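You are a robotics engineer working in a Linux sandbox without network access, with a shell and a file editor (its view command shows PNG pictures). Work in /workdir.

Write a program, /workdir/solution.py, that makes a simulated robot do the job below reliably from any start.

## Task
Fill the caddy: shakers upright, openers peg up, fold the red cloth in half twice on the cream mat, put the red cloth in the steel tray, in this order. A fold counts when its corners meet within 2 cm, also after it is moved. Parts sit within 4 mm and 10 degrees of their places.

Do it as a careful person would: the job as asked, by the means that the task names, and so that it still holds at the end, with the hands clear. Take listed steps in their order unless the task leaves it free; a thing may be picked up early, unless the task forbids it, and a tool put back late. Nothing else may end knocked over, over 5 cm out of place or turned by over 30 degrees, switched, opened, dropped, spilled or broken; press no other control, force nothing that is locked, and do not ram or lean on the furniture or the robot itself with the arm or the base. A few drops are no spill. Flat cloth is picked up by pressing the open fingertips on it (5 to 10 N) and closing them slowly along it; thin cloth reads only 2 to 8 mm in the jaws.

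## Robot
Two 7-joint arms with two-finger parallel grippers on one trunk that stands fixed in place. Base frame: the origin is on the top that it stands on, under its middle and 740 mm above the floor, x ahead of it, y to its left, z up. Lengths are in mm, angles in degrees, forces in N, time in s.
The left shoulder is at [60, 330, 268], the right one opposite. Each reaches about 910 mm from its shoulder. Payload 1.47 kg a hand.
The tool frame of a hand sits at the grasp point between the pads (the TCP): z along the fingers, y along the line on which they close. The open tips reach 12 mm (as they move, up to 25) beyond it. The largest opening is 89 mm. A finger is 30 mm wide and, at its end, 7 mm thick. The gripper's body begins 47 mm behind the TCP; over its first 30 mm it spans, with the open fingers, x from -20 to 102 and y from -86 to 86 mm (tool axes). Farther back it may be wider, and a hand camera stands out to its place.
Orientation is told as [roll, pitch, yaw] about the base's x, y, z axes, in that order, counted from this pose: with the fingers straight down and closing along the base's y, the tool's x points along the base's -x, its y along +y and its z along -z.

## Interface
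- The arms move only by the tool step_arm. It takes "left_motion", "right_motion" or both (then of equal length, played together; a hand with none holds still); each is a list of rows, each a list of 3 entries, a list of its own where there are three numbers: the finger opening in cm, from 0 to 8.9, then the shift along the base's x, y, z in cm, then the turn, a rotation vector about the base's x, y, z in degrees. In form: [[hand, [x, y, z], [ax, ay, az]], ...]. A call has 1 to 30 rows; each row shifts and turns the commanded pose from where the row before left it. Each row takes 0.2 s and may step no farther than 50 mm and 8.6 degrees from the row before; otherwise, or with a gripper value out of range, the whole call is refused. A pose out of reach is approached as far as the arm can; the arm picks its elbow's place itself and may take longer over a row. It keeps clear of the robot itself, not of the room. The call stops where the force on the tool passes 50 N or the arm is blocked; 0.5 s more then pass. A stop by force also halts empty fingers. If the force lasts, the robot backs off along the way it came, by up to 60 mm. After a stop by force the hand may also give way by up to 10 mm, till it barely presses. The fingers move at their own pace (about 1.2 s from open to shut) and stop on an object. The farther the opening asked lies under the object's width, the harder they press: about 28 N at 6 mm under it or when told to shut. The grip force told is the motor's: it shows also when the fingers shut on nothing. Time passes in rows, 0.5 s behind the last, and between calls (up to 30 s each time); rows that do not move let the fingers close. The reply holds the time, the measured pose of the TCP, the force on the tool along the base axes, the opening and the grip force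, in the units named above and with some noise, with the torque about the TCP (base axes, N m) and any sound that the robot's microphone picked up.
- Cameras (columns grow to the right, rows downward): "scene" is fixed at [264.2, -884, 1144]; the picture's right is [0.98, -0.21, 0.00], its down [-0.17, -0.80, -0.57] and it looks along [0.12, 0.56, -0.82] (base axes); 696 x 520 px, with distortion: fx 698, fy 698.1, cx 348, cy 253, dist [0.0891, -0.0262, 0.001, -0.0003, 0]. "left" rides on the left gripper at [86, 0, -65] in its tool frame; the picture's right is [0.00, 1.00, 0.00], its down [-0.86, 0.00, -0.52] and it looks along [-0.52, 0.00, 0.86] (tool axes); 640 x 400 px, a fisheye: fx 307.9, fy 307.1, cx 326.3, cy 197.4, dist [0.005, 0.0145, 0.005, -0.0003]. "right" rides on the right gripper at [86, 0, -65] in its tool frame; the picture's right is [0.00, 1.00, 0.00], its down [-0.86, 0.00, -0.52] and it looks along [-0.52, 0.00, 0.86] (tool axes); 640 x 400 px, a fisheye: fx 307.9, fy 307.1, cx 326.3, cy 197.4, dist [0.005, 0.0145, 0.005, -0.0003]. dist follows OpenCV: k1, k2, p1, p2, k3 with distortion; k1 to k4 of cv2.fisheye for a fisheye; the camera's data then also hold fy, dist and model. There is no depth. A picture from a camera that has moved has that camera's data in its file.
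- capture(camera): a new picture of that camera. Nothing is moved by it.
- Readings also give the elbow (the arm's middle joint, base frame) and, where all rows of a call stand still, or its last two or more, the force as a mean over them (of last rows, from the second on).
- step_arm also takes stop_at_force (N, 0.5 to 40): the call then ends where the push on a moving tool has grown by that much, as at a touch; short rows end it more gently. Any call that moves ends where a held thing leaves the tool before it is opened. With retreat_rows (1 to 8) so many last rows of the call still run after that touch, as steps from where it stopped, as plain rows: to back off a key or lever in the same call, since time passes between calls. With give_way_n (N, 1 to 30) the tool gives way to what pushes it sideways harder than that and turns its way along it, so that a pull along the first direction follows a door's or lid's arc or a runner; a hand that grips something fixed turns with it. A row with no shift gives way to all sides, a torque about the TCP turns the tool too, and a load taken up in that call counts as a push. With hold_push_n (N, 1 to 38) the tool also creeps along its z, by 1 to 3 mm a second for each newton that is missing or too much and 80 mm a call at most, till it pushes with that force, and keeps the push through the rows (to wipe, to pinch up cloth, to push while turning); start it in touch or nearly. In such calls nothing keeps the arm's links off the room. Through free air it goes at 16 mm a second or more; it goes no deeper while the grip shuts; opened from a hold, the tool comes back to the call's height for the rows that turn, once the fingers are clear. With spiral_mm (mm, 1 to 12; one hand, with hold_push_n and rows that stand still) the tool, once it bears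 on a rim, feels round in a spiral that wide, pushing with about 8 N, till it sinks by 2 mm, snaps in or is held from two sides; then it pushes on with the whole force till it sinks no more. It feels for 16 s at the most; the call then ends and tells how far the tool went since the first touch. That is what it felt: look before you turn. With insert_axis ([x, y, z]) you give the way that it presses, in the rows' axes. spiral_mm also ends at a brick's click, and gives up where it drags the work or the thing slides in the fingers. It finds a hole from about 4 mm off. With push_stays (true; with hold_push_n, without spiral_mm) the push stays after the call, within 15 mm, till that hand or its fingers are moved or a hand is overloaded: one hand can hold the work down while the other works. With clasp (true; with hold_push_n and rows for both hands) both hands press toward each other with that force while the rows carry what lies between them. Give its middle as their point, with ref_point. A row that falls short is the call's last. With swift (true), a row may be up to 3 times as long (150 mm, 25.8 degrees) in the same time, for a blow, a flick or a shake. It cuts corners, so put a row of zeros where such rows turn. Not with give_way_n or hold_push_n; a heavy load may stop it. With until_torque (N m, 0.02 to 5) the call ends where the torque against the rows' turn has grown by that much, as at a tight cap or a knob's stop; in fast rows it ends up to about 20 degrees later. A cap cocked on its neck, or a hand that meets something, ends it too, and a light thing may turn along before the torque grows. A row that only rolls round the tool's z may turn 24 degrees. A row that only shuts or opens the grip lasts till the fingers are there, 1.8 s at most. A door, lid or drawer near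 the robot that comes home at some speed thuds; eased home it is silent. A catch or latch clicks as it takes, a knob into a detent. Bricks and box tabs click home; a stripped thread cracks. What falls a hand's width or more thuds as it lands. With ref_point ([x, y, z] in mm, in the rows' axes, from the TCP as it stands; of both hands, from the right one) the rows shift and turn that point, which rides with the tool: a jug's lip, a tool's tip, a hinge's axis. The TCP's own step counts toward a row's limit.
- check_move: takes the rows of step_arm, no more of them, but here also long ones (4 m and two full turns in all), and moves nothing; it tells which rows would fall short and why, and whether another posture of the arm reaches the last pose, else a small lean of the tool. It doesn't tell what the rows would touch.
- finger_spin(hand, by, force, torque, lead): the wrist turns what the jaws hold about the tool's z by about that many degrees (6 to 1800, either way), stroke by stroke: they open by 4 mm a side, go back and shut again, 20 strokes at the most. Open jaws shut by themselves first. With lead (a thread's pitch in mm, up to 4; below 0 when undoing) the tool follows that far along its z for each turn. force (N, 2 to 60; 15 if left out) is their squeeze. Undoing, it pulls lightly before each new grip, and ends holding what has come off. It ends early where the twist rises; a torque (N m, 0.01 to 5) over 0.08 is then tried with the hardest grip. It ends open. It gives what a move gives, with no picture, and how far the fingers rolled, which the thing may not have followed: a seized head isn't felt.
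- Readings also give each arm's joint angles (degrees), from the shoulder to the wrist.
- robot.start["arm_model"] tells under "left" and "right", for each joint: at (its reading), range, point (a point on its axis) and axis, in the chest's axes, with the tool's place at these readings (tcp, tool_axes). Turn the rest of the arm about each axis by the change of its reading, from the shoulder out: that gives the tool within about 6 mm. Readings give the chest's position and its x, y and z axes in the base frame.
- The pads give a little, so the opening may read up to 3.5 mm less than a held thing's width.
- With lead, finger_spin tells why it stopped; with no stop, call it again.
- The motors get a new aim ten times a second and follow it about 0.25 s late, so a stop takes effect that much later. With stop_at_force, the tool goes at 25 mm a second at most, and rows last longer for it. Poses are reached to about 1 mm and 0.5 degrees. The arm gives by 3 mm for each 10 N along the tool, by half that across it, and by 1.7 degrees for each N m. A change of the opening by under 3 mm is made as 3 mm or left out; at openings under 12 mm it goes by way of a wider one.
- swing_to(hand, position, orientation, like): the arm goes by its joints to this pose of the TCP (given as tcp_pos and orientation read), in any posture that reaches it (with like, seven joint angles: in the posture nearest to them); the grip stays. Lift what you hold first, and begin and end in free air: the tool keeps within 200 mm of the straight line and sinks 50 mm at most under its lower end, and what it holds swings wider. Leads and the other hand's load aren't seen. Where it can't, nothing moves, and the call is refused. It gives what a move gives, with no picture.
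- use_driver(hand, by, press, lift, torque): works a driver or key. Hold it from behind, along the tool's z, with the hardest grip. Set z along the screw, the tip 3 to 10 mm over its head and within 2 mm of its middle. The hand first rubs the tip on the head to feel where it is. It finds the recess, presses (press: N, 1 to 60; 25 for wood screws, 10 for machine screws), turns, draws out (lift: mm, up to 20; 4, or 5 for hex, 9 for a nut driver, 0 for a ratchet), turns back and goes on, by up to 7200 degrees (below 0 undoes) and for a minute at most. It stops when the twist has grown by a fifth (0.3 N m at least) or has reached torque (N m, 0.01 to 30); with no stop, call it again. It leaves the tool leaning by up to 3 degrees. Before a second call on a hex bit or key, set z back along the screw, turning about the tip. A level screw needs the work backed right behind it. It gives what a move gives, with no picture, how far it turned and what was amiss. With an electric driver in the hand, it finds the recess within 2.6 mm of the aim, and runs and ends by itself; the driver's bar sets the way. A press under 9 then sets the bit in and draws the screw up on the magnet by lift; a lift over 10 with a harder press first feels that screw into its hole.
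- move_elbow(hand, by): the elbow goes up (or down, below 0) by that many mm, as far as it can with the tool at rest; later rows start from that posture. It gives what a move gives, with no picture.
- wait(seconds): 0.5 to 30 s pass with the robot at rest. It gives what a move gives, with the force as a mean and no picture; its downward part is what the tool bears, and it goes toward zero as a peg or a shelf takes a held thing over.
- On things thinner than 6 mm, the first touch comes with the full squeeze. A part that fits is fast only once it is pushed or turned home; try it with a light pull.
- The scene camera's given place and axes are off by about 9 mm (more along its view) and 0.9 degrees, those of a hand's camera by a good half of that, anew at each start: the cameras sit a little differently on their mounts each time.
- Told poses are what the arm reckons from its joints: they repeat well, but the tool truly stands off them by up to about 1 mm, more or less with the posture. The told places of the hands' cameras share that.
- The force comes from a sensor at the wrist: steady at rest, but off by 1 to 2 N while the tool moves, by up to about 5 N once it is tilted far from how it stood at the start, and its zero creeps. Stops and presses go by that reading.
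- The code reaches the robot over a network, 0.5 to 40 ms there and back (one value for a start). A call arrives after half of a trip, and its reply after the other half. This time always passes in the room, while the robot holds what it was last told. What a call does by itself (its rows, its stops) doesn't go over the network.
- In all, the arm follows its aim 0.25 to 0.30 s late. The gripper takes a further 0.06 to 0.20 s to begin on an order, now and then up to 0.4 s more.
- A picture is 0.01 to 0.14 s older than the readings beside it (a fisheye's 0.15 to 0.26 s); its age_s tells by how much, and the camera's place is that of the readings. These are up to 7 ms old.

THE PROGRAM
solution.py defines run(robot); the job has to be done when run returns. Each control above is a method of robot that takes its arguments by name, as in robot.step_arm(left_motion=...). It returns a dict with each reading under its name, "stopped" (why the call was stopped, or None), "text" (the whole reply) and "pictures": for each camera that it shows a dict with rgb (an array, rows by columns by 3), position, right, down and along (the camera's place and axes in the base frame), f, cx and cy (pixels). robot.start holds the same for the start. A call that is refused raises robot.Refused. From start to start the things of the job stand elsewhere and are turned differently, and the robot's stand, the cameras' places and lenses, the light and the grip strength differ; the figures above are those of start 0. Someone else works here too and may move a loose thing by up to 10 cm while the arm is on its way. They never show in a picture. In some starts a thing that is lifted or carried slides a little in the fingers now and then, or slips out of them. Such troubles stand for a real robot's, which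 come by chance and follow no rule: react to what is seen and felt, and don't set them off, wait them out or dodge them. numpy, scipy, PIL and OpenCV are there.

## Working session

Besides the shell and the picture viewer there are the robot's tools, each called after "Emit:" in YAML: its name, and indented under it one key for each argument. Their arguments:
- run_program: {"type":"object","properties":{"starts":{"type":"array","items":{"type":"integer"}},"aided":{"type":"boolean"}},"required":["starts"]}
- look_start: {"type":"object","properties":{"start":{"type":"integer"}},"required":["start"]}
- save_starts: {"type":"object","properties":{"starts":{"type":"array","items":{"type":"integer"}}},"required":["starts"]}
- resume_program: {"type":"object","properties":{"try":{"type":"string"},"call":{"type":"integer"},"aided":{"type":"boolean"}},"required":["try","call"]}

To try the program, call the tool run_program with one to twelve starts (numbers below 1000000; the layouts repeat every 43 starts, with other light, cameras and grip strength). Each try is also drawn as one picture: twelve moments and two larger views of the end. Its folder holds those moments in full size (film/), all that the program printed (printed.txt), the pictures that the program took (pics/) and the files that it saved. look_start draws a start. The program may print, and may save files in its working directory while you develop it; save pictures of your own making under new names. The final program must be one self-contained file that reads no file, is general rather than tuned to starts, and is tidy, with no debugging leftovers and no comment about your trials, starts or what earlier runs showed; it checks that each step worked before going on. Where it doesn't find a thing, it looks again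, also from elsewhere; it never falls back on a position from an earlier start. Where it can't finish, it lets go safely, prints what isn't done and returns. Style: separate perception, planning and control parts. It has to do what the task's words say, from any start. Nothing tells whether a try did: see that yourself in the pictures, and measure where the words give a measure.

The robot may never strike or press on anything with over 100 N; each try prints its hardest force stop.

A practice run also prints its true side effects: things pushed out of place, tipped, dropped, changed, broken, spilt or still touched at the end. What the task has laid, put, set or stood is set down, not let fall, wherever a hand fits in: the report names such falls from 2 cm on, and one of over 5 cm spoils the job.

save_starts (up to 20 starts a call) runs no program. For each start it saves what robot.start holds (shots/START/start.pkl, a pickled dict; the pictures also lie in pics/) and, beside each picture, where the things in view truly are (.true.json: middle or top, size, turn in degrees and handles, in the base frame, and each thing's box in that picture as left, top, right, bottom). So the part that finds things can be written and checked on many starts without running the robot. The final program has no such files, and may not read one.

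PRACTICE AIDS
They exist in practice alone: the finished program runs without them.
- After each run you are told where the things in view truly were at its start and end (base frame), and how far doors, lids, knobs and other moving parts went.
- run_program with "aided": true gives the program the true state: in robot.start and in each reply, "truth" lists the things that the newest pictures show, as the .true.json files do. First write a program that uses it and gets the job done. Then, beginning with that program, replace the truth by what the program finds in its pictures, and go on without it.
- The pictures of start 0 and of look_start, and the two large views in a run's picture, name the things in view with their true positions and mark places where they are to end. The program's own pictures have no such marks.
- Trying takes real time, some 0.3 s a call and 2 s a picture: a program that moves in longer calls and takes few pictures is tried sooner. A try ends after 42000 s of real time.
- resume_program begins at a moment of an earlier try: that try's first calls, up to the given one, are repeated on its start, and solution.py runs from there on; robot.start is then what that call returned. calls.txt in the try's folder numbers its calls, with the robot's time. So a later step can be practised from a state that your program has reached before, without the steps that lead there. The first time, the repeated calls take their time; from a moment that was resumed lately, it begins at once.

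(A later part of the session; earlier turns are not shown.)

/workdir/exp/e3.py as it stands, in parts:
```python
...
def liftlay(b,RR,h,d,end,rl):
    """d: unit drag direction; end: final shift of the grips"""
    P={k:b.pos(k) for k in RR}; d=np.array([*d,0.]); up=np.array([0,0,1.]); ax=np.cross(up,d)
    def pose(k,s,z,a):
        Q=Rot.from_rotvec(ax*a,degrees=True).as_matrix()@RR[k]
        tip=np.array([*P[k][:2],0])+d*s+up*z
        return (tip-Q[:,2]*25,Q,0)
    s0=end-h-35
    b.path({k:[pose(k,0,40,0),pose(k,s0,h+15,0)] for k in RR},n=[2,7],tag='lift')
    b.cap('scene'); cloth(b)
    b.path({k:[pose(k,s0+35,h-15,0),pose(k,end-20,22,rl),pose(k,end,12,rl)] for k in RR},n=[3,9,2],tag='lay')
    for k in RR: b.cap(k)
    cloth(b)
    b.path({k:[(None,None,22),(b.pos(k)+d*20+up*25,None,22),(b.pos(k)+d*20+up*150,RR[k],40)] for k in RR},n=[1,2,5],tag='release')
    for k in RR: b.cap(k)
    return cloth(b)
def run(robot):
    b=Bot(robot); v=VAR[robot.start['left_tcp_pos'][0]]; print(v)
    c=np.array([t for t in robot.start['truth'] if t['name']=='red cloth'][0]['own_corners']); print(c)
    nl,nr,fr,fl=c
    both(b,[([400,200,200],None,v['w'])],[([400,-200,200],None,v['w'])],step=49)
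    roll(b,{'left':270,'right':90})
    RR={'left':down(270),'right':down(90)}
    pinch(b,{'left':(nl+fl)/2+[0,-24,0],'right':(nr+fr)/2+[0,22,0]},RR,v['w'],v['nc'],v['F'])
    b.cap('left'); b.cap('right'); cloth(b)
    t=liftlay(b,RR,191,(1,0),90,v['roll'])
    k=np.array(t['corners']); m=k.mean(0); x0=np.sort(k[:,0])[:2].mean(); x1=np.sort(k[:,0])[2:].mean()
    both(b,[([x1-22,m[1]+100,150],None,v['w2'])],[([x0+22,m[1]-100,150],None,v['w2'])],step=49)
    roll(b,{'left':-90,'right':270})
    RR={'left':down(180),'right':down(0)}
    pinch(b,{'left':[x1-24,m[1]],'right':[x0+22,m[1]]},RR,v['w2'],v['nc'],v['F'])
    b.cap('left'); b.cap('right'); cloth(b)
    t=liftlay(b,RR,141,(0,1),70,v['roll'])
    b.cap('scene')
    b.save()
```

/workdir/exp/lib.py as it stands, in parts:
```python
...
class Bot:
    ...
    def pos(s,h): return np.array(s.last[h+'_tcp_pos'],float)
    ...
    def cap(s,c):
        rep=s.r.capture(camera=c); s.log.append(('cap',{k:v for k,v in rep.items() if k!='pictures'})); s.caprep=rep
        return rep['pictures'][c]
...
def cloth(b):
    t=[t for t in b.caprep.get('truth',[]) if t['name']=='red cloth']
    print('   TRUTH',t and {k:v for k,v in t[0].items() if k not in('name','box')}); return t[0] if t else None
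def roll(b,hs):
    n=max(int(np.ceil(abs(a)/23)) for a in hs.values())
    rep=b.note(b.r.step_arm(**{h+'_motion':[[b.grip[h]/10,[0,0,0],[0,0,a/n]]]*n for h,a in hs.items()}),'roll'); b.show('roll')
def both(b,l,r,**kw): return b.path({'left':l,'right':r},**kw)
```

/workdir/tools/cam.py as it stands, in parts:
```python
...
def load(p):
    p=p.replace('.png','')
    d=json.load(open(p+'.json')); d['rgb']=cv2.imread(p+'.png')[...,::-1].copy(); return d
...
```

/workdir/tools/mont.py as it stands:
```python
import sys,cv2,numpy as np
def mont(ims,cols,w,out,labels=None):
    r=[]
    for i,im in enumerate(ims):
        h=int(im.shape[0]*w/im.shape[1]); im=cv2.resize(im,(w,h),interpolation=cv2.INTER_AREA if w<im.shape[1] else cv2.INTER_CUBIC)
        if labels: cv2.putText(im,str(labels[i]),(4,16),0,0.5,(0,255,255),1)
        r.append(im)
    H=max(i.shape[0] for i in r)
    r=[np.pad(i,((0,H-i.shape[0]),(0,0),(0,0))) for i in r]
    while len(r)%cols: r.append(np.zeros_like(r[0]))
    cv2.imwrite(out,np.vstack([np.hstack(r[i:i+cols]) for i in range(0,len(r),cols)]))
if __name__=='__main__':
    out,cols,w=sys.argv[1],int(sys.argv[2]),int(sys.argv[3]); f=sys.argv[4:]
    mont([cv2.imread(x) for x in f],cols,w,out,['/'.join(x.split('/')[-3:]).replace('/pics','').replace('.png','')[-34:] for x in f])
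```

View /workdir/view/a.png

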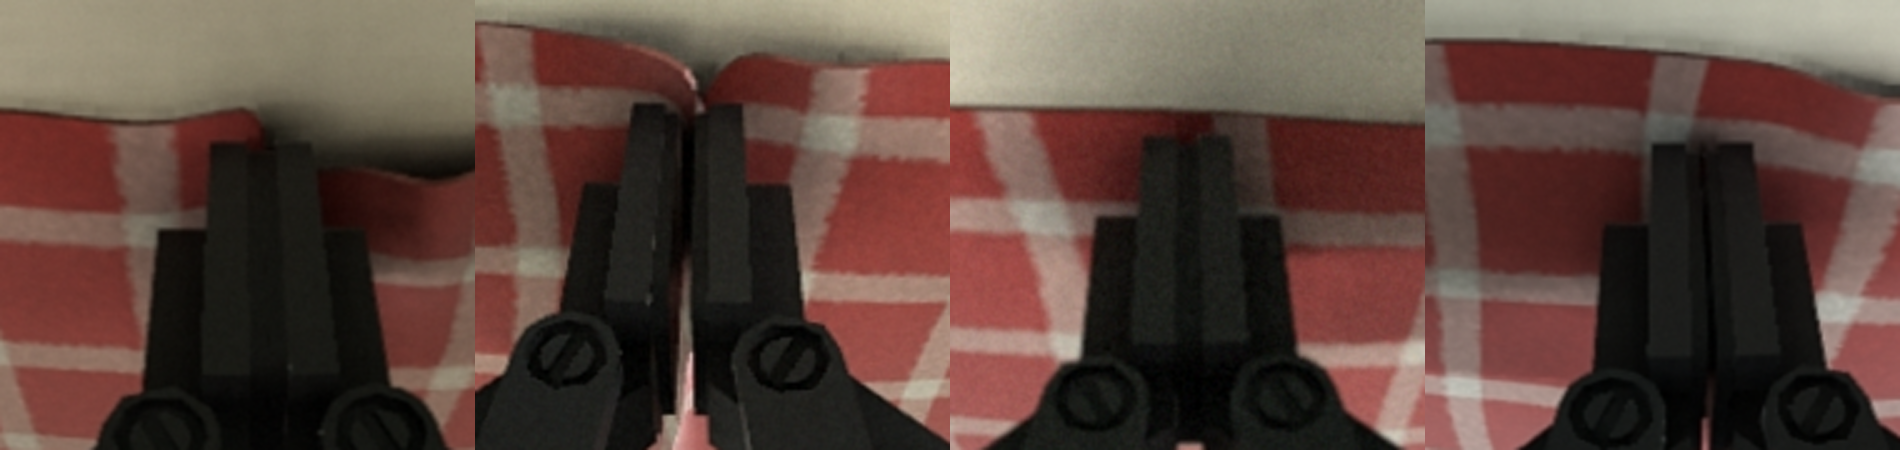

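```bash
cd /workdir; cat runs/007_start8/calls.txt; ls runs/007_start8 runs/007_start8/pics; python3 -c "
import pickle
d=pickle.load(open('shots/8/start.pkl','rb')); print(d['text'])
import numpy as np
for s in range(60):
    d=pickle.load(open(f'shots/{s}/start.pkl','rb')); print(s,d['left_joint angles'],d['right_joint angles'],d['left_orientation'],d['right_orientation'])
" | cut -c1-170
```

```text
1 1.6 s step_arm
2 4.7 s step_arm
3 5.5 s step_arm
4 6.6 s step_arm
5 6.6 s capture
6 6.7 s capture
runs/007_start8:
calls.txt
film
film.png
pics
printed.txt
solution.py

runs/007_start8/pics:
000_left.json
000_left.png
000_right.json
000_right.png
000_scene.json
000_scene.png
006_left.json
006_left.png
007_right.json
007_right.png
time: 0.0
left_tcp_pos: [462.4, 16.5, 253.2]
left_orientation: [0.0, 0.0, 0.0]
left_wrist_force: [0.0, 0.0, 0.0]
left_moment: [0.0, 0.0, 0.0]
left_width: 88.8
left_finger_force: 0.0
left_joint angles: [24.9, 7.0, 13.7, 104.6, -1.8, 68.6, -140.8]
left_elbow: [133.0, 282.0, 553.0]
right_tcp_pos: [346.3, -307.0, 340.6]
right_orientation: [0.2, -0.1, 0.0]
right_wrist_force: [0.0, 0.0, 0.0]
right_moment: [0.0, 0.0, 0.0]
right_width: 88.8
right_finger_force: 0.1
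right_joint angles: [71.9, -56.4, -38.1, 128.5, -31.4, 99.5, -137.4]
right_elbow: [22.0, -550.1, 464.7]
chest position: [-0.1, -0.1, 268.1]
chest axes: [[1.0, -0.0004, 0.0], [0.0004, 1.0, 0.0], [0.0, 0.0, 1.0]]
0 [27.2, 4.1, 8.2, 112.7, -0.6, 63.2, -144.4] [-61.2, -25.3, 34.7, 116.2, 14.1, 85.1, 149.6] [0.0, 0.0, 0.0] [0.0, 0.0, 0.0]
1 [24.5, 7.5, 15.3, 92.0, -2.0, 80.8, -139.9] [-55.2, -42.8, 33.7, 128.1, 21.9, 89.4, 150.6] [0.0, 0.0, 0.0] [-0.2, 0.1, 0.1]
2 [27.4, 9.5, 13.1, 102.0, -2.3, 68.8, -138.8] [-68.6, -24.0, 35.1, 122.8, 13.8, 77.6, 141.0] [0.0, 0.0, 0.0] [0.0, 0.0, 0.1]
3 [18.3, 12.5, 21.4, 82.6, -4.7, 85.7, -140.4] [-71.9, -21.1, 42.3, 118.9, 14.4, 77.4, 145.2] [0.1, -0.1, 0.0] [0.0, 0.0, 0.0]
4 [13.3, 15.2, 24.9, 93.5, -6.6, 72.8, -140.6] [-60.0, -23.0, 43.3, 122.4, 16.2, 75.4, 156.8] [0.0, 0.0, 0.0] [0.1, 0.0, -0.1]
5 [45.1, 6.7, 5.8, 95.8, -0.7, 77.5, -129.0] [-55.2, -31.0, 22.6, 125.9, 11.6, 83.2, 143.0] [0.0, 0.0, -0.1] [0.0, 0.0, 0.1]
6 [41.2, 1.7, 6.3, 101.5, -0.3, 76.9, -132.4] [105.4, -38.3, -80.8, 98.7, -37.7, 88.8, -151.9] [0.1, -0.1, 0.1] [0.0, 0.0, -0.1]
7 [25.3, 7.5, 14.0, 102.5, -1.9, 70.2, -140.2] [-60.0, -21.7, 30.0, 115.4, 10.7, 83.8, 147.1] [0.0, 0.0, 0.0] [0.0, 0.0, -0.1]
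8 [24.9, 7.0, 13.7, 104.6, -1.8, 68.6, -140.8] [71.9, -56.4, -38.1, 128.5, -31.4, 99.5, -137.4] [0.0, 0.0, 0.0] [0.2, -0.1, 0.0]
9 [33.5, 11.2, 8.7, 92.7, -1.8, 76.2, -137.5] [-66.1, -17.2, 43.6, 116.8, 12.1, 76.1, 153.3] [0.0, 0.0, 0.0] [0.0, 0.0, 0.0]
10 [26.4, 4.9, 11.0, 90.9, -0.9, 84.3, -142.5] [-57.0, -30.9, 30.2, 128.8, 15.3, 79.1, 146.6] [0.0, 0.0, 0.1] [0.0, 0.1, 0.0]
11 [11.2, 23.9, 27.3, 80.7, -11.1, 78.0, -141.2] [-67.1, -17.0, 49.1, 123.7, 13.8, 68.2, 155.6] [0.1, -0.1, 0.0] [0.0, 0.0, -0.1]
12 [29.6, 12.9, 13.9, 96.8, -3.2, 70.8, -135.9] [-63.8, -19.7, 33.2, 120.5, 10.9, 76.5, 145.3] [0.0, 0.0, 0.0] [0.0, 0.0, 0.0]
13 [36.4, -13.2, 1.2, 110.4, 0.3, 82.8, -142.4] [60.3, -46.8, -34.4, 129.4, -24.4, 91.6, -145.6] [0.0, 0.0, 0.0] [0.0, -0.2, 0.1]
14 [26.6, 4.6, 10.2, 106.7, -0.9, 68.6, -142.9] [-77.2, 28.8, 91.1, 107.3, -29.8, 75.4, -157.8] [-0.1, -0.1, 0.0] [0.0, 0.0, 0.0]
15 [24.3, 7.6, 15.6, 96.0, -2.1, 76.7, -139.7] [-45.4, -35.3, 27.3, 131.2, 15.6, 81.4, 155.0] [0.0, 0.0, 0.0] [0.0, 0.0, 0.1]
16 [31.4, 11.1, 10.6, 83.6, -2.0, 85.5, -137.9] [69.7, -51.3, -39.4, 130.4, -29.8, 93.1, -139.2] [0.0, 0.0, 0.0] [-0.1, -0.1, -0.1]
17 [20.6, 14.2, 19.1, 87.4, -4.7, 79.4, -139.9] [-64.1, -24.4, 38.2, 127.8, 15.5, 72.3, 146.6] [0.1, 0.1, 0.0] [-0.1, 0.0, 0.1]
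18 [25.6, 10.4, 16.7, 86.3, -3.0, 83.6, -137.6] [-63.7, -23.9, 27.7, 120.6, 11.0, 81.0, 140.1] [0.0, 0.0, 0.0] [0.0, 0.0, 0.0]
19 [13.5, 12.3, 24.9, 92.4, -5.2, 76.5, -141.0] [73.3, -57.6, -54.5, 130.3, -43.7, 91.5, -145.1] [-0.1, 0.0, -0.1] [-0.2, -0.2, 0.0]
20 [8.8, 6.2, 22.9, 110.6, -2.7, 63.7, -147.2] [-72.8, -17.8, 44.9, 117.3, 12.8, 75.8, 147.5] [0.0, 0.0, 0.0] [0.0, 0.0, 0.0]
21 [35.5, 14.0, 8.2, 95.6, -2.1, 70.5, -135.7] [62.3, -34.3, -51.8, 131.1, -27.4, 73.7, -155.9] [-0.1, 0.0, 0.0] [0.1, 0.0, 0.0]
22 [43.5, 3.7, 5.4, 97.0, -0.3, 79.3, -131.1] [-87.7, -14.9, -0.9, 123.6, -0.4, 71.2, 91.5] [0.0, 0.0, 0.0] [-0.1, 0.1, 0.1]
23 [37.2, 12.5, 5.5, 85.6, -1.1, 81.9, -137.2] [-71.7, -20.4, 44.7, 128.2, 15.6, 67.3, 145.0] [-0.1, 0.0, 0.1] [0.1, -0.1, 0.0]
24 [24.5, 0.3, 8.9, 111.9, -0.1, 67.8, -146.6] [77.0, -54.0, -43.9, 122.6, -34.7, 100.1, -139.3] [0.0, 0.0, 0.0] [0.0, 0.0, 0.0]
25 [44.9, 2.7, 3.2, 96.5, -0.2, 80.7, -131.8] [-66.4, -18.0, 43.3, 124.3, 13.1, 69.5, 150.9] [0.0, 0.0, 0.1] [0.0, 0.0, 0.0]
26 [10.8, 11.1, 19.6, 83.5, -3.6, 85.9, -149.6] [62.1, -39.7, -36.3, 129.3, -22.4, 84.7, -145.4] [-0.1, 0.0, 0.0] [0.0, -0.1, 0.1]
27 [28.8, 17.9, 12.7, 80.1, -3.9, 82.4, -138.6] [74.1, -48.0, -60.6, 126.8, -40.7, 84.0, -150.5] [0.0, 0.0, 0.0] [-0.1, 0.1, 0.1]
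28 [25.5, 6.4, 13.3, 100.0, -1.5, 73.7, -140.9] [-60.5, -27.5, 29.6, 123.1, 13.2, 81.4, 144.2] [0.0, 0.0, -0.1] [-0.1, 0.0, 0.1]
29 [25.1, 11.8, 17.9, 96.5, -3.8, 72.3, -136.2] [-88.3, -14.2, -0.5, 127.3, -0.1, 66.9, 91.3] [0.0, 0.0, 0.0] [0.0, 0.0, 0.0]
30 [34.4, -8.7, 6.0, 109.8, 1.0, 78.6, -140.0] [-47.6, -33.5, 26.3, 133.8, 14.7, 77.2, 151.7] [-0.2, -0.2, -0.1] [0.1, -0.1, -0.1]
31 [24.8, 9.2, 16.5, 93.6, -2.7, 77.6, -138.3] [72.8, -38.7, -63.4, 125.3, -35.1, 77.1, -155.7] [0.0, 0.0, 0.0] [-0.1, -0.1, 0.0]
32 [22.1, 3.8, 13.0, 113.1, -0.9, 63.1, -144.4] [-67.5, -18.9, 43.8, 119.4, 13.4, 74.9, 151.1] [0.0, 0.0, 0.0] [0.0, 0.0, -0.1]
33 [26.1, 16.2, 14.5, 87.8, -4.1, 76.5, -138.9] [-53.8, -35.8, 40.7, 135.0, 23.5, 75.2, 154.7] [0.0, 0.0, 0.0] [0.3, 0.1, 0.0]
34 [27.1, 8.1, 12.7, 101.1, -1.9, 71.0, -139.8] [-57.6, -29.7, 28.7, 120.3, 13.8, 86.4, 146.9] [0.0, -0.1, 0.0] [0.0, 0.0, 0.0]
35 [31.6, 14.6, 12.2, 99.5, -3.3, 66.3, -135.3] [-65.9, -17.5, 44.3, 120.1, 12.7, 73.0, 153.4] [0.0, 0.0, -0.1] [0.0, 0.0, -0.2]
36 [36.3, -8.9, 4.1, 112.9, 0.6, 75.9, -139.8] [59.8, -48.9, -33.3, 128.2, -24.5, 95.1, -145.9] [0.0, 0.0, 0.0] [0.0, 0.0, 0.0]
37 [32.5, -8.6, 7.7, 116.6, 1.2, 72.0, -140.3] [-59.8, -30.8, 38.9, 124.3, 19.1, 81.1, 151.8] [0.0, 0.0, 0.0] [0.0, -0.1, 0.1]
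38 [25.0, 9.2, 16.3, 90.5, -2.6, 80.7, -138.5] [-74.7, -19.1, 53.0, 122.9, 16.2, 69.6, 150.9] [0.0, 0.0, 0.0] [0.0, 0.0, 0.0]
39 [45.4, 4.7, 4.1, 95.4, -0.4, 80.0, -130.5] [-70.9, -17.5, 40.1, 111.5, 11.3, 82.3, 146.3] [0.1, 0.0, 0.0] [0.0, 0.0, 0.0]
40 [27.7, 9.1, 13.1, 85.3, -2.1, 85.8, -139.3] [59.4, -49.6, -34.0, 130.6, -25.2, 93.3, -145.8] [0.0, 0.0, 0.0] [0.0, 0.1, 0.0]
41 [30.8, 9.6, 10.4, 89.5, -1.8, 81.0, -138.7] [-88.2, -15.2, -0.6, 120.2, -0.1, 75.1, 91.3] [0.0, 0.0, 0.0] [0.0, 0.0, 0.0]
42 [11.3, 16.8, 27.2, 80.8, -7.6, 84.2, -141.7] [70.1, -50.0, -39.6, 129.8, -29.3, 92.6, -139.3] [0.0, 0.0, 0.0] [-0.1, 0.1, 0.0]
43 [34.9, 12.2, 7.8, 84.1, -1.7, 83.8, -137.3] [-75.1, -18.6, 54.3, 121.1, 15.8, 70.5, 152.4] [0.0, 0.0, -0.1] [-0.2, -0.1, 0.1]
44 [26.0, 5.9, 12.5, 99.8, -1.4, 74.3, -141.3] [-85.3, -16.3, 19.0, 118.8, 5.4, 76.7, 111.8] [0.0, -0.1, -0.1] [0.0, 0.0, 0.0]
45 [22.5, 8.0, 17.3, 101.5, -2.5, 70.9, -139.3] [-65.7, -20.7, 38.0, 122.2, 13.0, 74.7, 147.0] [0.0, -0.1, 0.2] [0.0, 0.0, 0.0]
46 [23.4, 3.1, 12.3, 107.6, -0.7, 69.4, -144.0] [-64.0, -25.3, 38.0, 128.3, 16.0, 72.8, 146.4] [0.0, 0.0, 0.0] [0.0, 0.0, 0.0]
47 [19.7, 19.1, 21.4, 82.2, -6.9, 80.1, -138.8] [-67.0, -11.8, 43.9, 110.7, 8.3, 77.9, 154.5] [0.0, 0.1, 0.1] [0.0, 0.0, 0.0]
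48 [44.7, 5.0, 4.9, 102.5, -0.5, 72.5, -130.3] [-71.6, -20.9, 44.5, 128.3, 15.8, 67.6, 144.8] [0.0, 0.0, 0.0] [0.0, -0.1, 0.0]
49 [29.1, 11.0, 12.7, 100.0, -2.5, 69.3, -137.6] [62.2, -34.2, -51.8, 131.2, -27.3, 73.3, -155.9] [0.0, 0.0, 0.0] [0.2, -0.1, -0.1]
50 [19.2, 25.1, 21.0, 81.9, -9.0, 74.7, -139.2] [-59.1, -20.8, 30.2, 116.3, 10.4, 82.1, 148.0] [0.0, 0.0, 0.0] [0.0, 0.0, 0.0]
51 [34.0, 12.1, 9.0, 86.6, -1.9, 81.4, -137.0] [-63.8, -28.3, 38.6, 131.8, 18.1, 71.9, 145.5] [0.0, 0.0, 0.0] [0.0, 0.0, 0.0]
52 [24.8, 5.1, 13.1, 97.3, -1.2, 77.8, -141.9] [-63.8, -24.0, 42.4, 121.5, 16.3, 77.1, 152.4] [0.0, 0.0, 0.0] [0.0, 0.0, -0.1]
53 [34.1, 12.1, 8.6, 85.8, -1.8, 82.3, -137.2] [-58.4, -35.5, 37.9, 125.1, 21.0, 84.6, 151.9] [0.0, 0.0, 0.0] [0.0, 0.0, 0.0]
54 [40.5, -8.1, 0.7, 108.0, 0.1, 80.2, -138.9] [-51.0, -42.2, 27.2, 128.3, 17.8, 90.5, 150.0] [0.1, 0.1, 0.0] [-0.1, 0.0, 0.0]
55 [29.3, 12.7, 14.5, 81.9, -3.2, 85.7, -136.3] [-60.2, -23.7, 30.0, 119.6, 11.8, 81.5, 145.9] [0.0, 0.0, 0.0] [0.0, 0.0, 0.0]
56 [43.3, -14.0, -5.2, 120.9, -1.4, 73.0, -141.3] [72.2, -57.3, -36.8, 126.5, -31.1, 102.7, -137.3] [0.0, 0.0, 0.0] [0.0, 0.0, 0.0]
57 [23.2, 8.9, 17.9, 88.3, -2.7, 83.3, -138.8] [106.3, -50.6, -83.2, 109.9, -50.7, 82.5, -144.1] [0.0, 0.0, 0.1] [-0.1, 0.0, 0.0]
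58 [25.6, 24.6, 16.5, 79.7, -6.8, 76.6, -137.5] [-61.1, -29.9, 34.9, 122.4, 16.7, 83.1, 148.0] [-0.3, 0.0, 0.3] [0.0, 0.0, 0.0]
59 [27.2, 1.7, 7.5, 94.4, -0.2, 83.9, -145.2] [-70.1, -19.7, 55.0, 120.4, 16.9, 71.9, 157.9] [-0.1, 0.0, 0.1] [0.1, 0.0, 0.0]
```

```bash
cd /workdir; cat >> exp/lib.py <<'E'
def face(b,yaws):
    d={}
    for h,y in yaws.items():
        j7=b.last[h+'_joint angles'][6]; sg=1 if h=='left' else -1
        a=(y-b.last[h+'_orientation'][2])%360
        d[h]=min((a,a-360),key=lambda a:abs(j7+sg*a))
    roll(b,d)
E
python3 - <<'E'
s=open('/workdir/exp/e3.py').read()
s=s.replace(s.split('\n')[0],"VAR={489.9:dict(w=44,nc=1,roll=0,w2=44,F=7),462.4:dict(w=56,nc=1,roll=40,w2=56,F=7),497.2:dict(w=70,nc=1,roll=40,w2=70,F=7),521.5:dict(w=50,nc=1,roll=25,w2=60,F=5)}")
s=s.replace("""    both(b,[([400,200,200],None,v['w'])],[([400,-200,200],None,v['w'])],step=49)
    roll(b,{'left':270,'right':90})""","""    face(b,{'left':270,'right':90})
    both(b,[([400,200,200],None,v['w'])],[([400,-200,200],None,v['w'])],step=49)""")
s=s.replace("roll(b,{'left':-90,'right':270})","face(b,{'left':180,'right':0})")
s=s.replace("    b.cap('scene'); cloth(b)\n","    if b.last['stopped']: b.cap('scene'); raise SystemExit\n    b.cap('scene'); cloth(b)\n")
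s=s.replace("(None,None,22),(b.pos(k)+d*20+up*25,None,22)","(None,None,25),(b.pos(k)+d*25+up*20,None,25)").replace("b.pos(k)+d*20+up*150","b.pos(k)+d*25+up*150").replace("n=[1,2,5]","n=[1,2,6]")
open('/workdir/exp/e3.py','w').write(s)
E
cat exp/lib.py exp/e3.py > solution.py
```

```text
(no output)
```

Emit:
run_program:
  starts: [3,8,33,42]
  aided: true

```text
start 3: the program ran to its end; ended at 46 s after 29 calls; force stops 0; side effects: none; picture: runs/008_start3/film.png
truly, at the start (base frame, mm): stall caddy middle [332.0, -344.0, 16.0], turned 3.0 degrees; salt shaker middle [126.0, -203.0, 37.0], turned -54.0 degrees; peg opener middle [261.0, -190.0, 9.0], turned -82.0 degrees; mint shaker middle [296.0, -244.0, 37.0], turned -131.0 degrees; peg opener middle [383.0, -172.0, 9.0], turned -97.0 degrees; spice shaker middle [426.0, -235.0, 37.0], turned -107.0 degrees; red cloth middle [430.0, 30.0, 5.0], its own corners [[235.0, 179.0, 5.0], [233.0, -104.0, 6.0], [616.0, -113.0, 5.0], [619.0, 170.0, 5.0]], 100% lying open; cream mat top [429.0, 30.0, 4.0], turned -90.0 degrees; tray top [629.0, -257.0, 4.0], turned 0.0 degrees; steel tray middle [629.0, -257.0, 10.0], turned 0.0 degrees
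truly, at the end (base frame, mm): stall caddy middle [332.0, -344.0, 16.0], turned 3.0 degrees; salt shaker middle [126.0, -203.0, 37.0], turned -54.0 degrees; peg opener middle [261.0, -190.0, 9.0], turned -82.0 degrees; mint shaker middle [296.0, -244.0, 37.0], turned -131.0 degrees; peg opener middle [383.0, -172.0, 9.0], turned -97.0 degrees; spice shaker middle [426.0, -235.0, 37.0], turned -107.0 degrees; red cloth middle [468.0, 33.0, 12.0], its own corners [[348.0, -19.0, 5.0], [351.0, -20.0, 9.0], [472.0, -98.0, 5.0], [487.0, 43.0, 5.0]], 35% lying open; cream mat top [429.0, 30.0, 4.0], turned -90.0 degrees; tray top [629.0, -257.0, 4.0], turned 0.0 degrees; steel tray middle [629.0, -257.0, 10.0], turned 0.0 degrees
own_corners': [[343.0, 179.0, 7.0], [341.0, -104.0, 7.0], [343.0, -106.0, 5.0], [353.0, 176.0, 5.0]], 'lies_open': 0.53}
[24.5]  (4.5s real) stopped=None l p[509.9, 131.3, 149.8] o[0.3, 0.0, -89.8] F[0.0, -0.3, 0.0] w42.8 g0.1 | r p[364.5, -67.7, 149.9] o[-0.4, 0.1, 90.4] F[0.1, 0.0, 0.2] w43.6 g0.1
[27.5] roll stopped=None l p[509.7, 131.8, 149.9] o[0.5, 0.1, 179.7] F[-0.1, -0.4, 0.2] w42.8 g0.2 | r p[364.5, -68.0, 150.4] o[-0.1, -0.1, 0.2] F[0.1, 0.1, -0.1] w43.6 g0.0
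[29.6]  (10.2s real) stopped=None l p[507.3, 30.9, 32.9] o[-0.2, -0.1, -180.0] F[0.3, -0.1, 0.3] w42.8 g0.0 | r p[365.0, 31.7, 32.5] o[-0.2, -0.1, -0.1] F[0.5, -0.1, -0.1] w43.6 g0.1
[36.3] pinch (93.2s real) stopped=None l p[508.2, 29.7, 31.0] o[-0.2, 0.0, -179.9] F[-1.6, 0.1, 7.1] w5.2 g18.3 | r p[366.0, 33.0, 31.6] o[0.4, -0.4, -0.3] F[2.0, 0.2, 8.3] w3.2 g3.0
   TRUTH {'centre': [435.0, 31.0, 8.0], 'corners': [[347.0, -91.0, 5.0], [528.0, -92.0, 21.0], [487.0, 148.0, 22.0], [339.0, 156.0, 6.0]], 'top_z': 45.0, 'own_corners': [[339.0, 156.0, 6.0], [342.0, -82.0, 8.0], [347.0, -91.0, 5.0], [349.0, 162.0, 5.0]], 'lies_open': 0.43}
[38.7] lift (30.8s real) stopped=None l p[507.0, -74.6, 177.5] o[-0.3, -0.1, -179.9] F[-0.2, -0.4, 0.2] w2.4 g10.0 | r p[364.4, -75.1, 176.9] o[-0.2, 0.5, 0.2] F[0.3, -0.1, 0.2] w2.8 g2.3
   TRUTH {'centre': [466.0, -71.0, 73.0], 'corners': [[446.0, -140.0, 5.0], [570.0, -107.0, 28.0], [489.0, 21.0, 6.0], [339.0, -57.0, 29.0]], 'top_z': 168.0, 'own_corners': [[339.0, -57.0, 29.0], [349.0, -88.0, 27.0], [446.0, -140.0, 5.0], [489.0, 21.0, 6.0]], 'lies_open': 0.2}
[42.1] lay (48.0s real) stopped=None l p[508.4, 99.5, 37.7] o[0.3, -0.1, -180.0] F[0.1, -0.4, 1.9] w2.4 g10.6 | r p[366.6, 103.4, 35.8] o[-0.2, 0.1, -0.3] F[0.1, 0.1, 0.5] w2.8 g3.2
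   TRUTH {'centre': [468.0, 32.0, 12.0], 'corners': [[348.0, -19.0, 5.0], [581.0, -7.0, 15.0], [536.0, 98.0, 7.0], [351.0, 103.0, 25.0]], 'top_z': 32.0, 'own_corners': [[348.0, -19.0, 5.0], [351.0, -21.0, 11.0], [472.0, -98.0, 5.0], [486.0, 43.0, 5.0]], 'lies_open': 0.33}
[45.9] release (26.7s real) stopped=None l p[508.1, 124.4, 187.4] o[0.1, 0.0, 179.9] F[0.2, -0.2, 0.4] w40.8 g0.0 | r p[366.5, 128.7, 186.6] o[0.0, -0.4, 0.2] F[0.3, -0.4, 0.4] w40.0 g0.1
   TRUTH {'centre': [468.0, 33.0, 12.0], 'corners': [[348.0, -19.0, 5.0], [581.0, -10.0, 15.0], [525.0, 111.0, 20.0], [349.0, 120.0, 12.0]], 'top_z': 39.0, 'own_corners': [[348.0, -19.0, 5.0], [351.0, -20.0, 9.0], [472.0, -98.0, 5.0], [487.0, 43.0, 5.0]], 'lies_open': 0.35}

start 8: the program ran to its end; ended at 42 s after 29 calls; force stops 0; side effects: sk cloth is still touched; picture: runs/008_start8/film.png
truly, at the start (base frame, mm): stall caddy middle [325.0, -348.0, 16.0], turned 0.0 degrees; salt shaker middle [176.0, -164.0, 37.0], turned -62.0 degrees; peg opener middle [325.0, -231.0, 9.0], turned -115.0 degrees; mint shaker middle [242.0, -257.0, 37.0], turned -93.0 degrees; peg opener middle [389.0, -169.0, 9.0], turned -86.0 degrees; spice shaker middle [445.0, -232.0, 37.0], turned 64.0 degrees; red cloth middle [430.0, 30.0, 5.0], its own corners [[235.0, 179.0, 5.0], [233.0, -104.0, 6.0], [616.0, -113.0, 5.0], [619.0, 170.0, 5.0]], 100% lying open; cream mat top [429.0, 30.0, 4.0], turned -90.0 degrees; tray top [644.0, -270.0, 4.0], turned -3.0 degrees; steel tray middle [644.0, -270.0, 10.0], turned -3.0 degrees
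truly, at the end (base frame, mm): stall caddy middle [325.0, -348.0, 16.0], turned 0.0 degrees; salt shaker middle [176.0, -164.0, 37.0], turned -62.0 degrees; peg opener middle [325.0, -231.0, 9.0], turned -115.0 degrees; mint shaker middle [242.0, -257.0, 37.0], turned -93.0 degrees; peg opener middle [389.0, -169.0, 9.0], turned -86.0 degrees; spice shaker middle [445.0, -232.0, 37.0], turned 64.0 degrees; red cloth middle [442.0, 53.0, 11.0], its own corners [[366.0, -22.0, 5.0], [349.0, 3.0, 9.0], [350.0, -20.0, 7.0], [357.0, -21.0, 5.0]], 27% lying open; cream mat top [429.0, 30.0, 4.0], turned -90.0 degrees; tray top [644.0, -270.0, 4.0], turned -3.0 degrees; steel tray middle [644.0, -270.0, 10.0], turned -3.0 degrees
': 0.54}
[22.8]  (4.7s real) stopped=None l p[507.3, 135.6, 149.5] o[-0.1, 0.1, -89.9] F[0.1, -0.3, 0.5] w56.4 g0.1 | r p[369.5, -64.3, 150.7] o[0.0, 0.0, 90.1] F[0.3, 0.0, 0.1] w56.0 g0.0
[25.8] roll stopped=None l p[507.8, 135.5, 149.6] o[-0.1, 0.1, -180.0] F[0.1, -0.3, 0.3] w56.4 g0.1 | r p[369.7, -64.0, 150.8] o[0.2, 0.1, 0.3] F[0.2, 0.1, 0.0] w56.0 g0.1
[28.1]  (10.4s real) stopped=None l p[505.5, 35.2, 32.8] o[-0.1, 0.0, 180.0] F[-0.3, -0.6, 1.2] w56.4 g0.3 | r p[370.1, 35.4, 33.0] o[0.1, -0.1, -0.4] F[0.2, 0.3, 0.5] w56.0 g0.0
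[31.4] pinch (50.4s real) stopped=None l p[506.3, 34.5, 33.6] o[0.0, 0.4, 179.8] F[-0.8, -1.0, 7.8] w6.8 g16.3 | r p[372.7, 38.3, 35.4] o[0.5, -0.3, -0.4] F[1.5, 0.3, 7.8] w8.1 g22.1
   TRUTH {'centre': [443.0, 37.0, 8.0], 'corners': [[353.0, -85.0, 5.0], [536.0, -74.0, 18.0], [539.0, 144.0, 17.0], [364.0, 169.0, 6.0]], 'top_z': 29.0, 'own_corners': [[364.0, 169.0, 6.0], [351.0, -69.0, 7.0], [353.0, -85.0, 5.0], [352.0, 156.0, 6.0]], 'lies_open': 0.44}
[33.8] lift (38.8s real) stopped=None l p[505.1, -69.4, 176.8] o[-0.1, -0.4, -179.7] F[-2.1, -0.3, 0.3] w4.0 g8.1 | r p[369.7, -71.1, 175.5] o[-0.4, 0.1, -0.1] F[3.1, -0.3, -0.4] w4.8 g27.7
   TRUTH {'centre': [442.0, -70.0, 100.0], 'corners': [[531.0, -109.0, 50.0], [527.0, -15.0, 54.0], [341.0, -64.0, 146.0], [353.0, -90.0, 26.0]], 'top_z': 173.0, 'own_corners': [[365.0, -65.0, 19.0], [351.0, -88.0, 48.0], [353.0, -90.0, 26.0], [357.0, -74.0, 24.0]], 'lies_open': 0.1}
[38.9] lay (85.5s real) stopped=None l p[506.8, 119.7, 34.1] o[40.2, 0.3, 179.7] F[-0.7, -0.8, 4.1] w3.6 g27.7 | r p[372.8, 125.6, 32.2] o[-40.0, 0.2, 0.4] F[1.4, 0.3, 3.4] w4.8 g28.0
   TRUTH {'centre': [444.0, 58.0, 12.0], 'corners': [[353.0, -17.0, 7.0], [538.0, 3.0, 16.0], [525.0, 115.0, 27.0], [344.0, 119.0, 22.0]], 'top_z': 34.0, 'own_corners': [[369.0, -19.0, 5.0], [351.0, 6.0, 9.0], [353.0, -17.0, 7.0], [360.0, -17.0, 5.0]], 'lies_open': 0.25}
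[41.6] release (41.5s real) stopped=stopped in row 3 (left hand): the arm was blocked (arm near the other arm); the commanded pose is now the measured one l p[508.3, 126.2, 39.6] o[40.1, 0.4, 179.9] F[0.4, 0.2, 0.4] w24.4 g0.1 | r p[371.6, 132.1, 36.2] o[-39.9, 0.2, 0.3] F[0.4, 0.0, 0.2] w24.8 g0.1
   TRUTH {'centre': [442.0, 53.0, 11.0], 'corners': [[350.0, -20.0, 7.0], [536.0, -5.0, 13.0], [527.0, 116.0, 15.0], [342.0, 120.0, 9.0]], 'top_z': 37.0, 'own_corners': [[366.0, -22.0, 5.0], [349.0, 3.0, 9.0], [350.0, -20.0, 7.0], [357.0, -21.0, 5.0]], 'lies_open': 0.27}

start 33: the program ran to its end; ended at 47 s after 29 calls; force stops 0; side effects: sk cloth is still touched; picture: runs/008_start33/film.png
truly, at the start (base frame, mm): stall caddy middle [290.0, -341.0, 16.0], turned 3.0 degrees; salt shaker middle [191.0, -239.0, 37.0], turned -166.0 degrees; peg opener middle [236.0, -174.0, 9.0], turned -107.0 degrees; mint shaker middle [323.0, -223.0, 37.0], turned -116.0 degrees; peg opener middle [367.0, -170.0, 9.0], turned -95.0 degrees; spice shaker middle [412.0, -252.0, 37.0], turned 20.0 degrees; red cloth middle [430.0, 30.0, 5.0], its own corners [[235.0, 179.0, 5.0], [233.0, -104.0, 6.0], [616.0, -113.0, 5.0], [619.0, 170.0, 5.0]], 100% lying open; cream mat top [429.0, 30.0, 4.0], turned -90.0 degrees; tray top [630.0, -265.0, 4.0], turned 4.0 degrees; steel tray middle [630.0, -265.0, 10.0], turned 4.0 degrees
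truly, at the end (base frame, mm): stall caddy middle [290.0, -341.0, 16.0], turned 3.0 degrees; salt shaker middle [191.0, -239.0, 37.0], turned -166.0 degrees; peg opener middle [236.0, -174.0, 9.0], turned -107.0 degrees; mint shaker middle [323.0, -223.0, 37.0], turned -116.0 degrees; peg opener middle [367.0, -170.0, 9.0], turned -95.0 degrees; spice shaker middle [412.0, -252.0, 37.0], turned 20.0 degrees; red cloth middle [468.0, 45.0, 12.0], its own corners [[366.0, -9.0, 5.0], [367.0, -6.0, 7.0], [423.0, -71.0, 5.0], [462.0, 2.0, 5.0]], 31% lying open; cream mat top [429.0, 30.0, 4.0], turned -90.0 degrees; tray top [630.0, -265.0, 4.0], turned 4.0 degrees; steel tray middle [630.0, -265.0, 10.0], turned 4.0 degrees
, 'own_corners': [[361.0, 178.0, 6.0], [360.0, -105.0, 7.0], [361.0, -106.0, 5.0], [367.0, 172.0, 5.0]], 'lies_open': 0.49}
[25.7]  (4.4s real) stopped=None l p[515.3, 130.2, 150.2] o[-0.1, 0.3, -90.1] F[0.0, 0.1, 0.1] w69.6 g0.1 | r p[383.5, -70.4, 150.0] o[0.1, 0.1, 90.0] F[0.7, -0.5, 0.0] w69.6 g0.0
[28.8] roll stopped=None l p[515.7, 130.2, 149.6] o[-0.2, 0.0, -179.7] F[-0.3, 0.1, 0.1] w69.6 g0.1 | r p[383.9, -69.7, 149.6] o[0.3, 0.4, 0.0] F[-0.3, 0.0, 0.4] w69.6 g0.0
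[32.1]  (17.2s real) stopped=None l p[513.8, 30.5, 34.2] o[0.2, 0.1, 180.0] F[-0.3, 0.1, 0.1] w69.6 g0.1 | r p[382.2, 29.9, 33.3] o[-0.1, -0.1, -0.1] F[0.1, 0.2, 0.3] w69.6 g0.2
[36.3] pinch (62.1s real) stopped=None l p[514.7, 28.1, 32.0] o[0.4, 0.6, 179.9] F[-2.3, -0.8, 8.0] w12.4 g24.7 | r p[384.4, 31.8, 29.6] o[0.2, -0.5, -0.1] F[0.5, -1.0, 9.4] w13.2 g27.3
   TRUTH {'centre': [455.0, 30.0, 8.0], 'corners': [[540.0, -88.0, 5.0], [546.0, 131.0, 7.0], [367.0, 154.0, 6.0], [364.0, -82.0, 5.0]], 'top_z': 35.0, 'own_corners': [[367.0, 154.0, 6.0], [359.0, -72.0, 7.0], [364.0, -82.0, 5.0], [375.0, 151.0, 5.0]], 'lies_open': 0.4}
[39.5] lift (41.5s real) stopped=None l p[513.4, -74.6, 176.7] o[-0.4, -0.6, 180.0] F[-0.2, 0.1, -0.3] w8.0 g22.4 | r p[383.3, -75.5, 175.6] o[-0.3, 0.1, 0.0] F[-0.4, -0.1, 0.3] w13.2 g26.9
   TRUTH {'centre': [466.0, -75.0, 95.0], 'corners': [[367.0, -81.0, 168.0], [563.0, -116.0, 55.0], [535.0, -27.0, 60.0], [366.0, -68.0, 110.0]], 'top_z': 181.0, 'own_corners': [[371.0, -62.0, 27.0], [369.0, -81.0, 44.0], [418.0, -113.0, 5.0], [445.0, -45.0, 5.0]], 'lies_open': 0.12}
[44.4] lay (69.3s real) stopped=None l p[514.8, 112.9, 34.3] o[40.8, 0.4, 179.9] F[-0.5, -1.0, 5.7] w5.6 g28.2 | r p[384.0, 117.4, 32.0] o[-39.9, 0.0, -0.1] F[0.5, 0.2, 0.3] w12.8 g26.6
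   TRUTH {'centre': [468.0, 45.0, 13.0], 'corners': [[424.0, -71.0, 5.0], [569.0, -5.0, 5.0], [522.0, 115.0, 33.0], [371.0, 117.0, 22.0]], 'top_z': 36.0, 'own_corners': [[367.0, -8.0, 5.0], [367.0, -5.0, 7.0], [424.0, -71.0, 5.0], [462.0, 3.0, 5.0]], 'lies_open': 0.3}
[46.9] release (31.2s real) stopped=None l p[514.6, 118.5, 38.7] o[40.2, -0.1, 179.9] F[-0.5, 0.1, 0.9] w25.2 g0.1 | r p[384.2, 122.9, 35.2] o[-39.9, 0.0, 0.0] F[0.1, 0.4, 0.2] w24.8 g0.0
   TRUTH {'centre': [468.0, 45.0, 12.0], 'corners': [[423.0, -71.0, 5.0], [569.0, -8.0, 5.0], [521.0, 120.0, 34.0], [370.0, 123.0, 20.0]], 'top_z': 35.0, 'own_corners': [[366.0, -9.0, 5.0], [367.0, -6.0, 7.0], [423.0, -71.0, 5.0], [462.0, 2.0, 5.0]], 'lies_open': 0.31}

start 42: the program ran to its end; ended at 48 s after 29 calls; force stops 0; side effects: none; picture: runs/008_start42/film.png
truly, at the start (base frame, mm): stall caddy middle [329.0, -327.0, 16.0], turned 2.0 degrees; salt shaker middle [277.0, -239.0, 37.0], turned -7.0 degrees; peg opener middle [249.0, -176.0, 9.0], turned -102.0 degrees; mint shaker middle [143.0, -175.0, 37.0], turned 109.0 degrees; peg opener middle [364.0, -167.0, 9.0], turned -91.0 degrees; spice shaker middle [362.0, -240.0, 37.0], turned -90.0 degrees; red cloth middle [430.0, 30.0, 5.0], its own corners [[235.0, 179.0, 5.0], [233.0, -104.0, 6.0], [616.0, -113.0, 5.0], [619.0, 170.0, 5.0]], 100% lying open; cream mat top [429.0, 30.0, 4.0], turned -90.0 degrees; tray top [626.0, -259.0, 4.0], turned -1.0 degrees; steel tray middle [626.0, -259.0, 10.0], turned -1.0 degrees
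truly, at the end (base frame, mm): stall caddy middle [329.0, -327.0, 16.0], turned 2.0 degrees; salt shaker middle [277.0, -239.0, 37.0], turned -7.0 degrees; peg opener middle [249.0, -176.0, 9.0], turned -102.0 degrees; mint shaker middle [143.0, -175.0, 37.0], turned 109.0 degrees; peg opener middle [364.0, -167.0, 9.0], turned -91.0 degrees; spice shaker middle [362.0, -240.0, 37.0], turned -90.0 degrees; red cloth middle [438.0, 46.0, 11.0], its own corners [[344.0, -14.0, 5.0], [341.0, -15.0, 11.0], [351.0, -23.0, 8.0], [355.0, -23.0, 6.0]], 26% lying open; cream mat top [429.0, 30.0, 4.0], turned -90.0 degrees; tray top [626.0, -259.0, 4.0], turned -1.0 degrees; steel tray middle [626.0, -259.0, 10.0], turned -1.0 degrees
rners': [[343.0, 177.0, 7.0], [343.0, -106.0, 8.0], [346.0, -108.0, 5.0], [352.0, 174.0, 5.0]], 'lies_open': 0.53}
[25.7]  (4.3s real) stopped=None l p[510.7, 130.3, 150.1] o[-0.2, 0.1, -89.9] F[0.2, -0.1, 0.0] w59.6 g0.0 | r p[365.4, -70.2, 150.5] o[0.0, -0.1, 90.0] F[0.1, 0.5, 0.2] w59.6 g0.1
[28.7] roll stopped=None l p[510.6, 130.6, 150.2] o[-0.3, 0.2, 179.7] F[0.3, 0.1, -0.1] w59.6 g0.1 | r p[365.5, -69.2, 150.8] o[0.3, 0.4, 0.2] F[0.2, 0.2, 0.1] w59.6 g0.0
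[30.9]  (9.7s real) stopped=None l p[508.9, 30.0, 33.0] o[0.2, -0.2, 179.9] F[0.1, 0.0, 0.0] w59.6 g0.1 | r p[365.0, 30.8, 32.7] o[0.1, -0.1, -0.1] F[0.2, 0.2, 0.4] w59.6 g0.1
[37.7] pinch (112.2s real) stopped=None l p[509.5, 29.8, 31.3] o[0.3, 0.1, -179.9] F[-0.2, 0.0, 4.7] w3.6 g7.5 | r p[367.6, 30.6, 36.8] o[0.3, -0.5, -0.4] F[2.1, 0.4, 5.1] w7.3 g25.7
   TRUTH {'centre': [439.0, 32.0, 7.0], 'corners': [[344.0, -82.0, 8.0], [530.0, -88.0, 22.0], [534.0, 145.0, 18.0], [344.0, 157.0, 7.0]], 'top_z': 32.0, 'own_corners': [[344.0, 157.0, 7.0], [344.0, -82.0, 8.0], [348.0, -85.0, 5.0], [353.0, 155.0, 5.0]], 'lies_open': 0.45}
[40.3] lift (42.8s real) stopped=None l p[508.1, -75.2, 178.1] o[-0.3, -0.2, -179.8] F[-0.3, 0.0, -0.3] w2.8 g6.3 | r p[365.4, -76.0, 177.7] o[-0.5, 0.3, 0.0] F[0.3, 0.2, 0.1] w5.3 g20.0
   TRUTH {'centre': [437.0, -74.0, 100.0], 'corners': [[522.0, -127.0, 45.0], [510.0, -16.0, 48.0], [342.0, -63.0, 31.0], [343.0, -75.0, 151.0]], 'top_z': 175.0, 'own_corners': [[342.0, -63.0, 31.0], [348.0, -76.0, 38.0], [354.0, -70.0, 29.0], [348.0, -64.0, 28.0]], 'lies_open': 0.09}
[44.5] lay (67.9s real) stopped=None l p[509.7, 109.7, 35.6] o[25.5, 0.0, 180.0] F[-0.1, -0.6, 1.1] w3.1 g6.7 | r p[368.3, 111.9, 36.5] o[-25.1, -0.3, 0.1] F[0.8, -0.3, 4.0] w5.9 g21.7
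   TRUTH {'centre': [436.0, 50.0, 12.0], 'corners': [[525.0, -24.0, 17.0], [529.0, 97.0, 12.0], [347.0, 108.0, 25.0], [338.0, -10.0, 11.0]], 'top_z': 29.0, 'own_corners': [[341.0, -9.0, 5.0], [338.0, -10.0, 11.0], [348.0, -18.0, 8.0], [352.0, -19.0, 6.0]], 'lies_open': 0.25}
[48.0] release (23.0s real) stopped=None l p[510.3, 135.0, 184.9] o[-0.5, -0.1, 180.0] F[0.1, 0.0, -0.3] w40.3 g0.0 | r p[367.4, 136.8, 184.6] o[0.0, 0.1, 0.3] F[0.0, 0.0, 0.3] w40.0 g0.1
   TRUTH {'centre': [438.0, 46.0, 11.0], 'corners': [[528.0, -27.0, 18.0], [524.0, 105.0, 19.0], [349.0, 116.0, 14.0], [341.0, -15.0, 11.0]], 'top_z': 32.0, 'own_corners': [[344.0, -14.0, 5.0], [341.0, -15.0, 11.0], [351.0, -23.0, 8.0], [355.0, -23.0, 6.0]], 'lies_open': 0.26}
```

```bash
cd /workdir; for s in 3 8 33 42; do echo == $s; grep -E 'TRUTH|pinch|lift|lay' runs/008_start$s/printed.txt | head -7 | sed -E "s/'centre.*'top_z'/top/; s/o\[[^]]*\] //g; s/\.0,/,/g; s/\.0\]/]/g" | cut -c1-200; done; ls runs/008_start42/pics/*.png | xargs -n1 basename | tr '\n' ' '; python3 tools/mont.py view/a.png 5 384 $(ls runs/008_start42/pics/*.png | grep -v 000_ )  $(ls runs/008_start3/pics/*.png | grep -v 000_ | tail -n 8)
```

```text
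== 3
[13.7] pinch (82.7s real) stopped=None l p[428.9, 150.4, 30.2] F[-0.2, -0.4, 7.7] w3.2 g3.5 | r p[425.7, -85.8, 30.1] F[-0.8, 0, 7.3] w2.8 g3.9
   TRUTH {top: 20, 'own_corners': [[256, 179, 5], [255, -104, 6], [600, -112, 5], [600, 170, 5]], 'lies_open': 0.93}
[16.1] lift (30.3s real) stopped=None l p[291.3, 151, 227.3] F[0, -0.5, -0.1] w2.8 g3.5 | r p[288.9, -86.7, 229.1] F[0.1, 0.5, 0.2] w2.8 g4.1
   TRUTH {top: 219, 'own_corners': [[271, 176, 27], [273, -107, 30], [275, -109, 29], [292, 170, 31]], 'lies_open': 0.09}
[19.5] lay (48.3s real) stopped=None l p[519.3, 150.6, 36.3] F[-0.2, -0.7, 0.3] w2.8 g3.8 | r p[515.8, -85.4, 36.2] F[0.3, 0.6, 0.4] w2.8 g3.7
   TRUTH {top: 26, 'own_corners': [[343, 179, 7], [341, -104, 8], [343, -106, 5], [353, 176, 5]], 'lies_open': 0.5}
   TRUTH {top: 18, 'own_corners': [[343, 179, 7], [341, -104, 7], [343, -106, 5], [353, 176, 5]], 'lies_open': 0.53}
== 8
[10.2] pinch (44.8s real) stopped=None l p[428.9, 148.2, 30.6] F[-1.6, -0.3, 8.4] w7.5 g19.2 | r p[425.7, -84.9, 30.7] F[0.6, 0.2, 7.8] w2.3 g27.9
   TRUTH {top: 21, 'own_corners': [[266, 181, 5], [261, -102, 6], [589, -116, 5], [599, 166, 5]], 'lies_open': 0.89}
[13.4] lift (39.2s real) stopped=None l p[291.5, 150.3, 226.9] F[-0.3, -0.2, -0.3] w7.5 g18.8 | r p[289, -86.4, 227.1] F[0.3, -0.1, -0.1] w2.3 g28.3
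   TRUTH {top: 217, 'own_corners': [[271, 190, 42], [287, -91, 27], [298, -105, 26], [290, 174, 32]], 'lies_open': 0.11}
[17.6] lay (58.2s real) stopped=None l p[534.5, 147.4, 31.3] F[-0.4, -0.1, 0] w8.1 g19.5 | r p[531.8, -85.3, 31.1] F[0.8, -0.3, 0.4] w2.3 g27.5
   TRUTH {top: 23, 'own_corners': [[357, 191, 6], [341, -92, 7], [341, -103, 5], [350, 178, 5]], 'lies_open': 0.52}
   TRUTH {top: 28, 'own_corners': [[356, 191, 6], [340, -91, 7], [340, -103, 5], [349, 178, 5]], 'lies_open': 0.54}
== 33
[14.2] pinch (81.6s real) stopped=None l p[429.3, 149.8, 30] F[0.8, -0.4, 7] w3.6 g27.3 | r p[425.1, -85.6, 28.6] F[-0.6, -0.7, 7.3] w4.0 g8.0
   TRUTH {top: 21, 'own_corners': [[272, 181, 5], [267, -102, 6], [584, -113, 5], [585, 170, 5]], 'lies_open': 0.85}
[16.6] lift (32.4s real) stopped=None l p[291, 151.3, 226.6] F[-0.1, -1, 0.1] w3.6 g28.2 | r p[287.5, -85.7, 228] F[0.2, 0.8, -0.4] w4.0 g8.3
   TRUTH {top: 219, 'own_corners': [[281, 177, 44], [274, -105, 45], [283, -109, 43], [283, 172, 48]], 'lies_open': 0.08}
[20.8] lay (67.6s real) stopped=None l p[534.7, 149.9, 30.6] F[-0.3, 0.6, 1.4] w3.6 g28.3 | r p[532.7, -85.4, 31.7] F[-0.2, 0, 0.5] w4.0 g7.7
   TRUTH {top: 28, 'own_corners': [[361, 178, 6], [360, -105, 7], [361, -106, 5], [367, 172, 5]], 'lies_open': 0.49}
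   TRUTH {top: 18, 'own_corners': [[361, 178, 6], [360, -105, 7], [361, -106, 5], [367, 172, 5]], 'lies_open': 0.49}
== 42
[14.5] pinch (82.2s real) stopped=None l p[428.6, 150.4, 30.3] F[1, -0.2, 4.9] w2.8 g5.7 | r p[425.6, -86.2, 29.9] F[-0.8, 0.5, 6.4] w2.5 g28.0
   TRUTH {top: 21, 'own_corners': [[255, 178, 5], [255, -105, 6], [601, -111, 5], [599, 172, 5]], 'lies_open': 0.94}
[17.9] lift (41.2s real) stopped=None l p[291.3, 150.8, 227.4] F[0.2, -0.6, -0.2] w2.8 g6.0 | r p[289.3, -86.4, 226.9] F[-0.1, 0.5, 0.1] w2.5 g28.2
   TRUTH {top: 217, 'own_corners': [[289, 177, 27], [290, -105, 28], [294, -106, 26], [294, 174, 32]], 'lies_open': 0.07}
[21.3] lay (49.0s real) stopped=None l p[529.2, 150.5, 34.9] F[-0.3, -0.4, -0.1] w2.8 g6.4 | r p[526.8, -86.8, 35.3] F[-0.1, 1, -0.3] w2.5 g27.8
   TRUTH {top: 26, 'own_corners': [[344, 177, 7], [343, -106, 8], [346, -108, 5], [352, 174, 5]], 'lies_open': 0.52}
   TRUTH {top: 18, 'own_corners': [[343, 177, 7], [343, -106, 8], [346, -108, 5], [352, 174, 5]], 'lies_open': 0.53}
000_left.png 000_right.png 000_scene.png 007_left.png 008_right.png 010_scene.png 012_left.png 013_right.png 016_left.png 017_right.png 024_left.png 025_right.png 027_scene.png 029_left.png 030_right.png 033_left.png 034_right.png 035_scene.png 
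```

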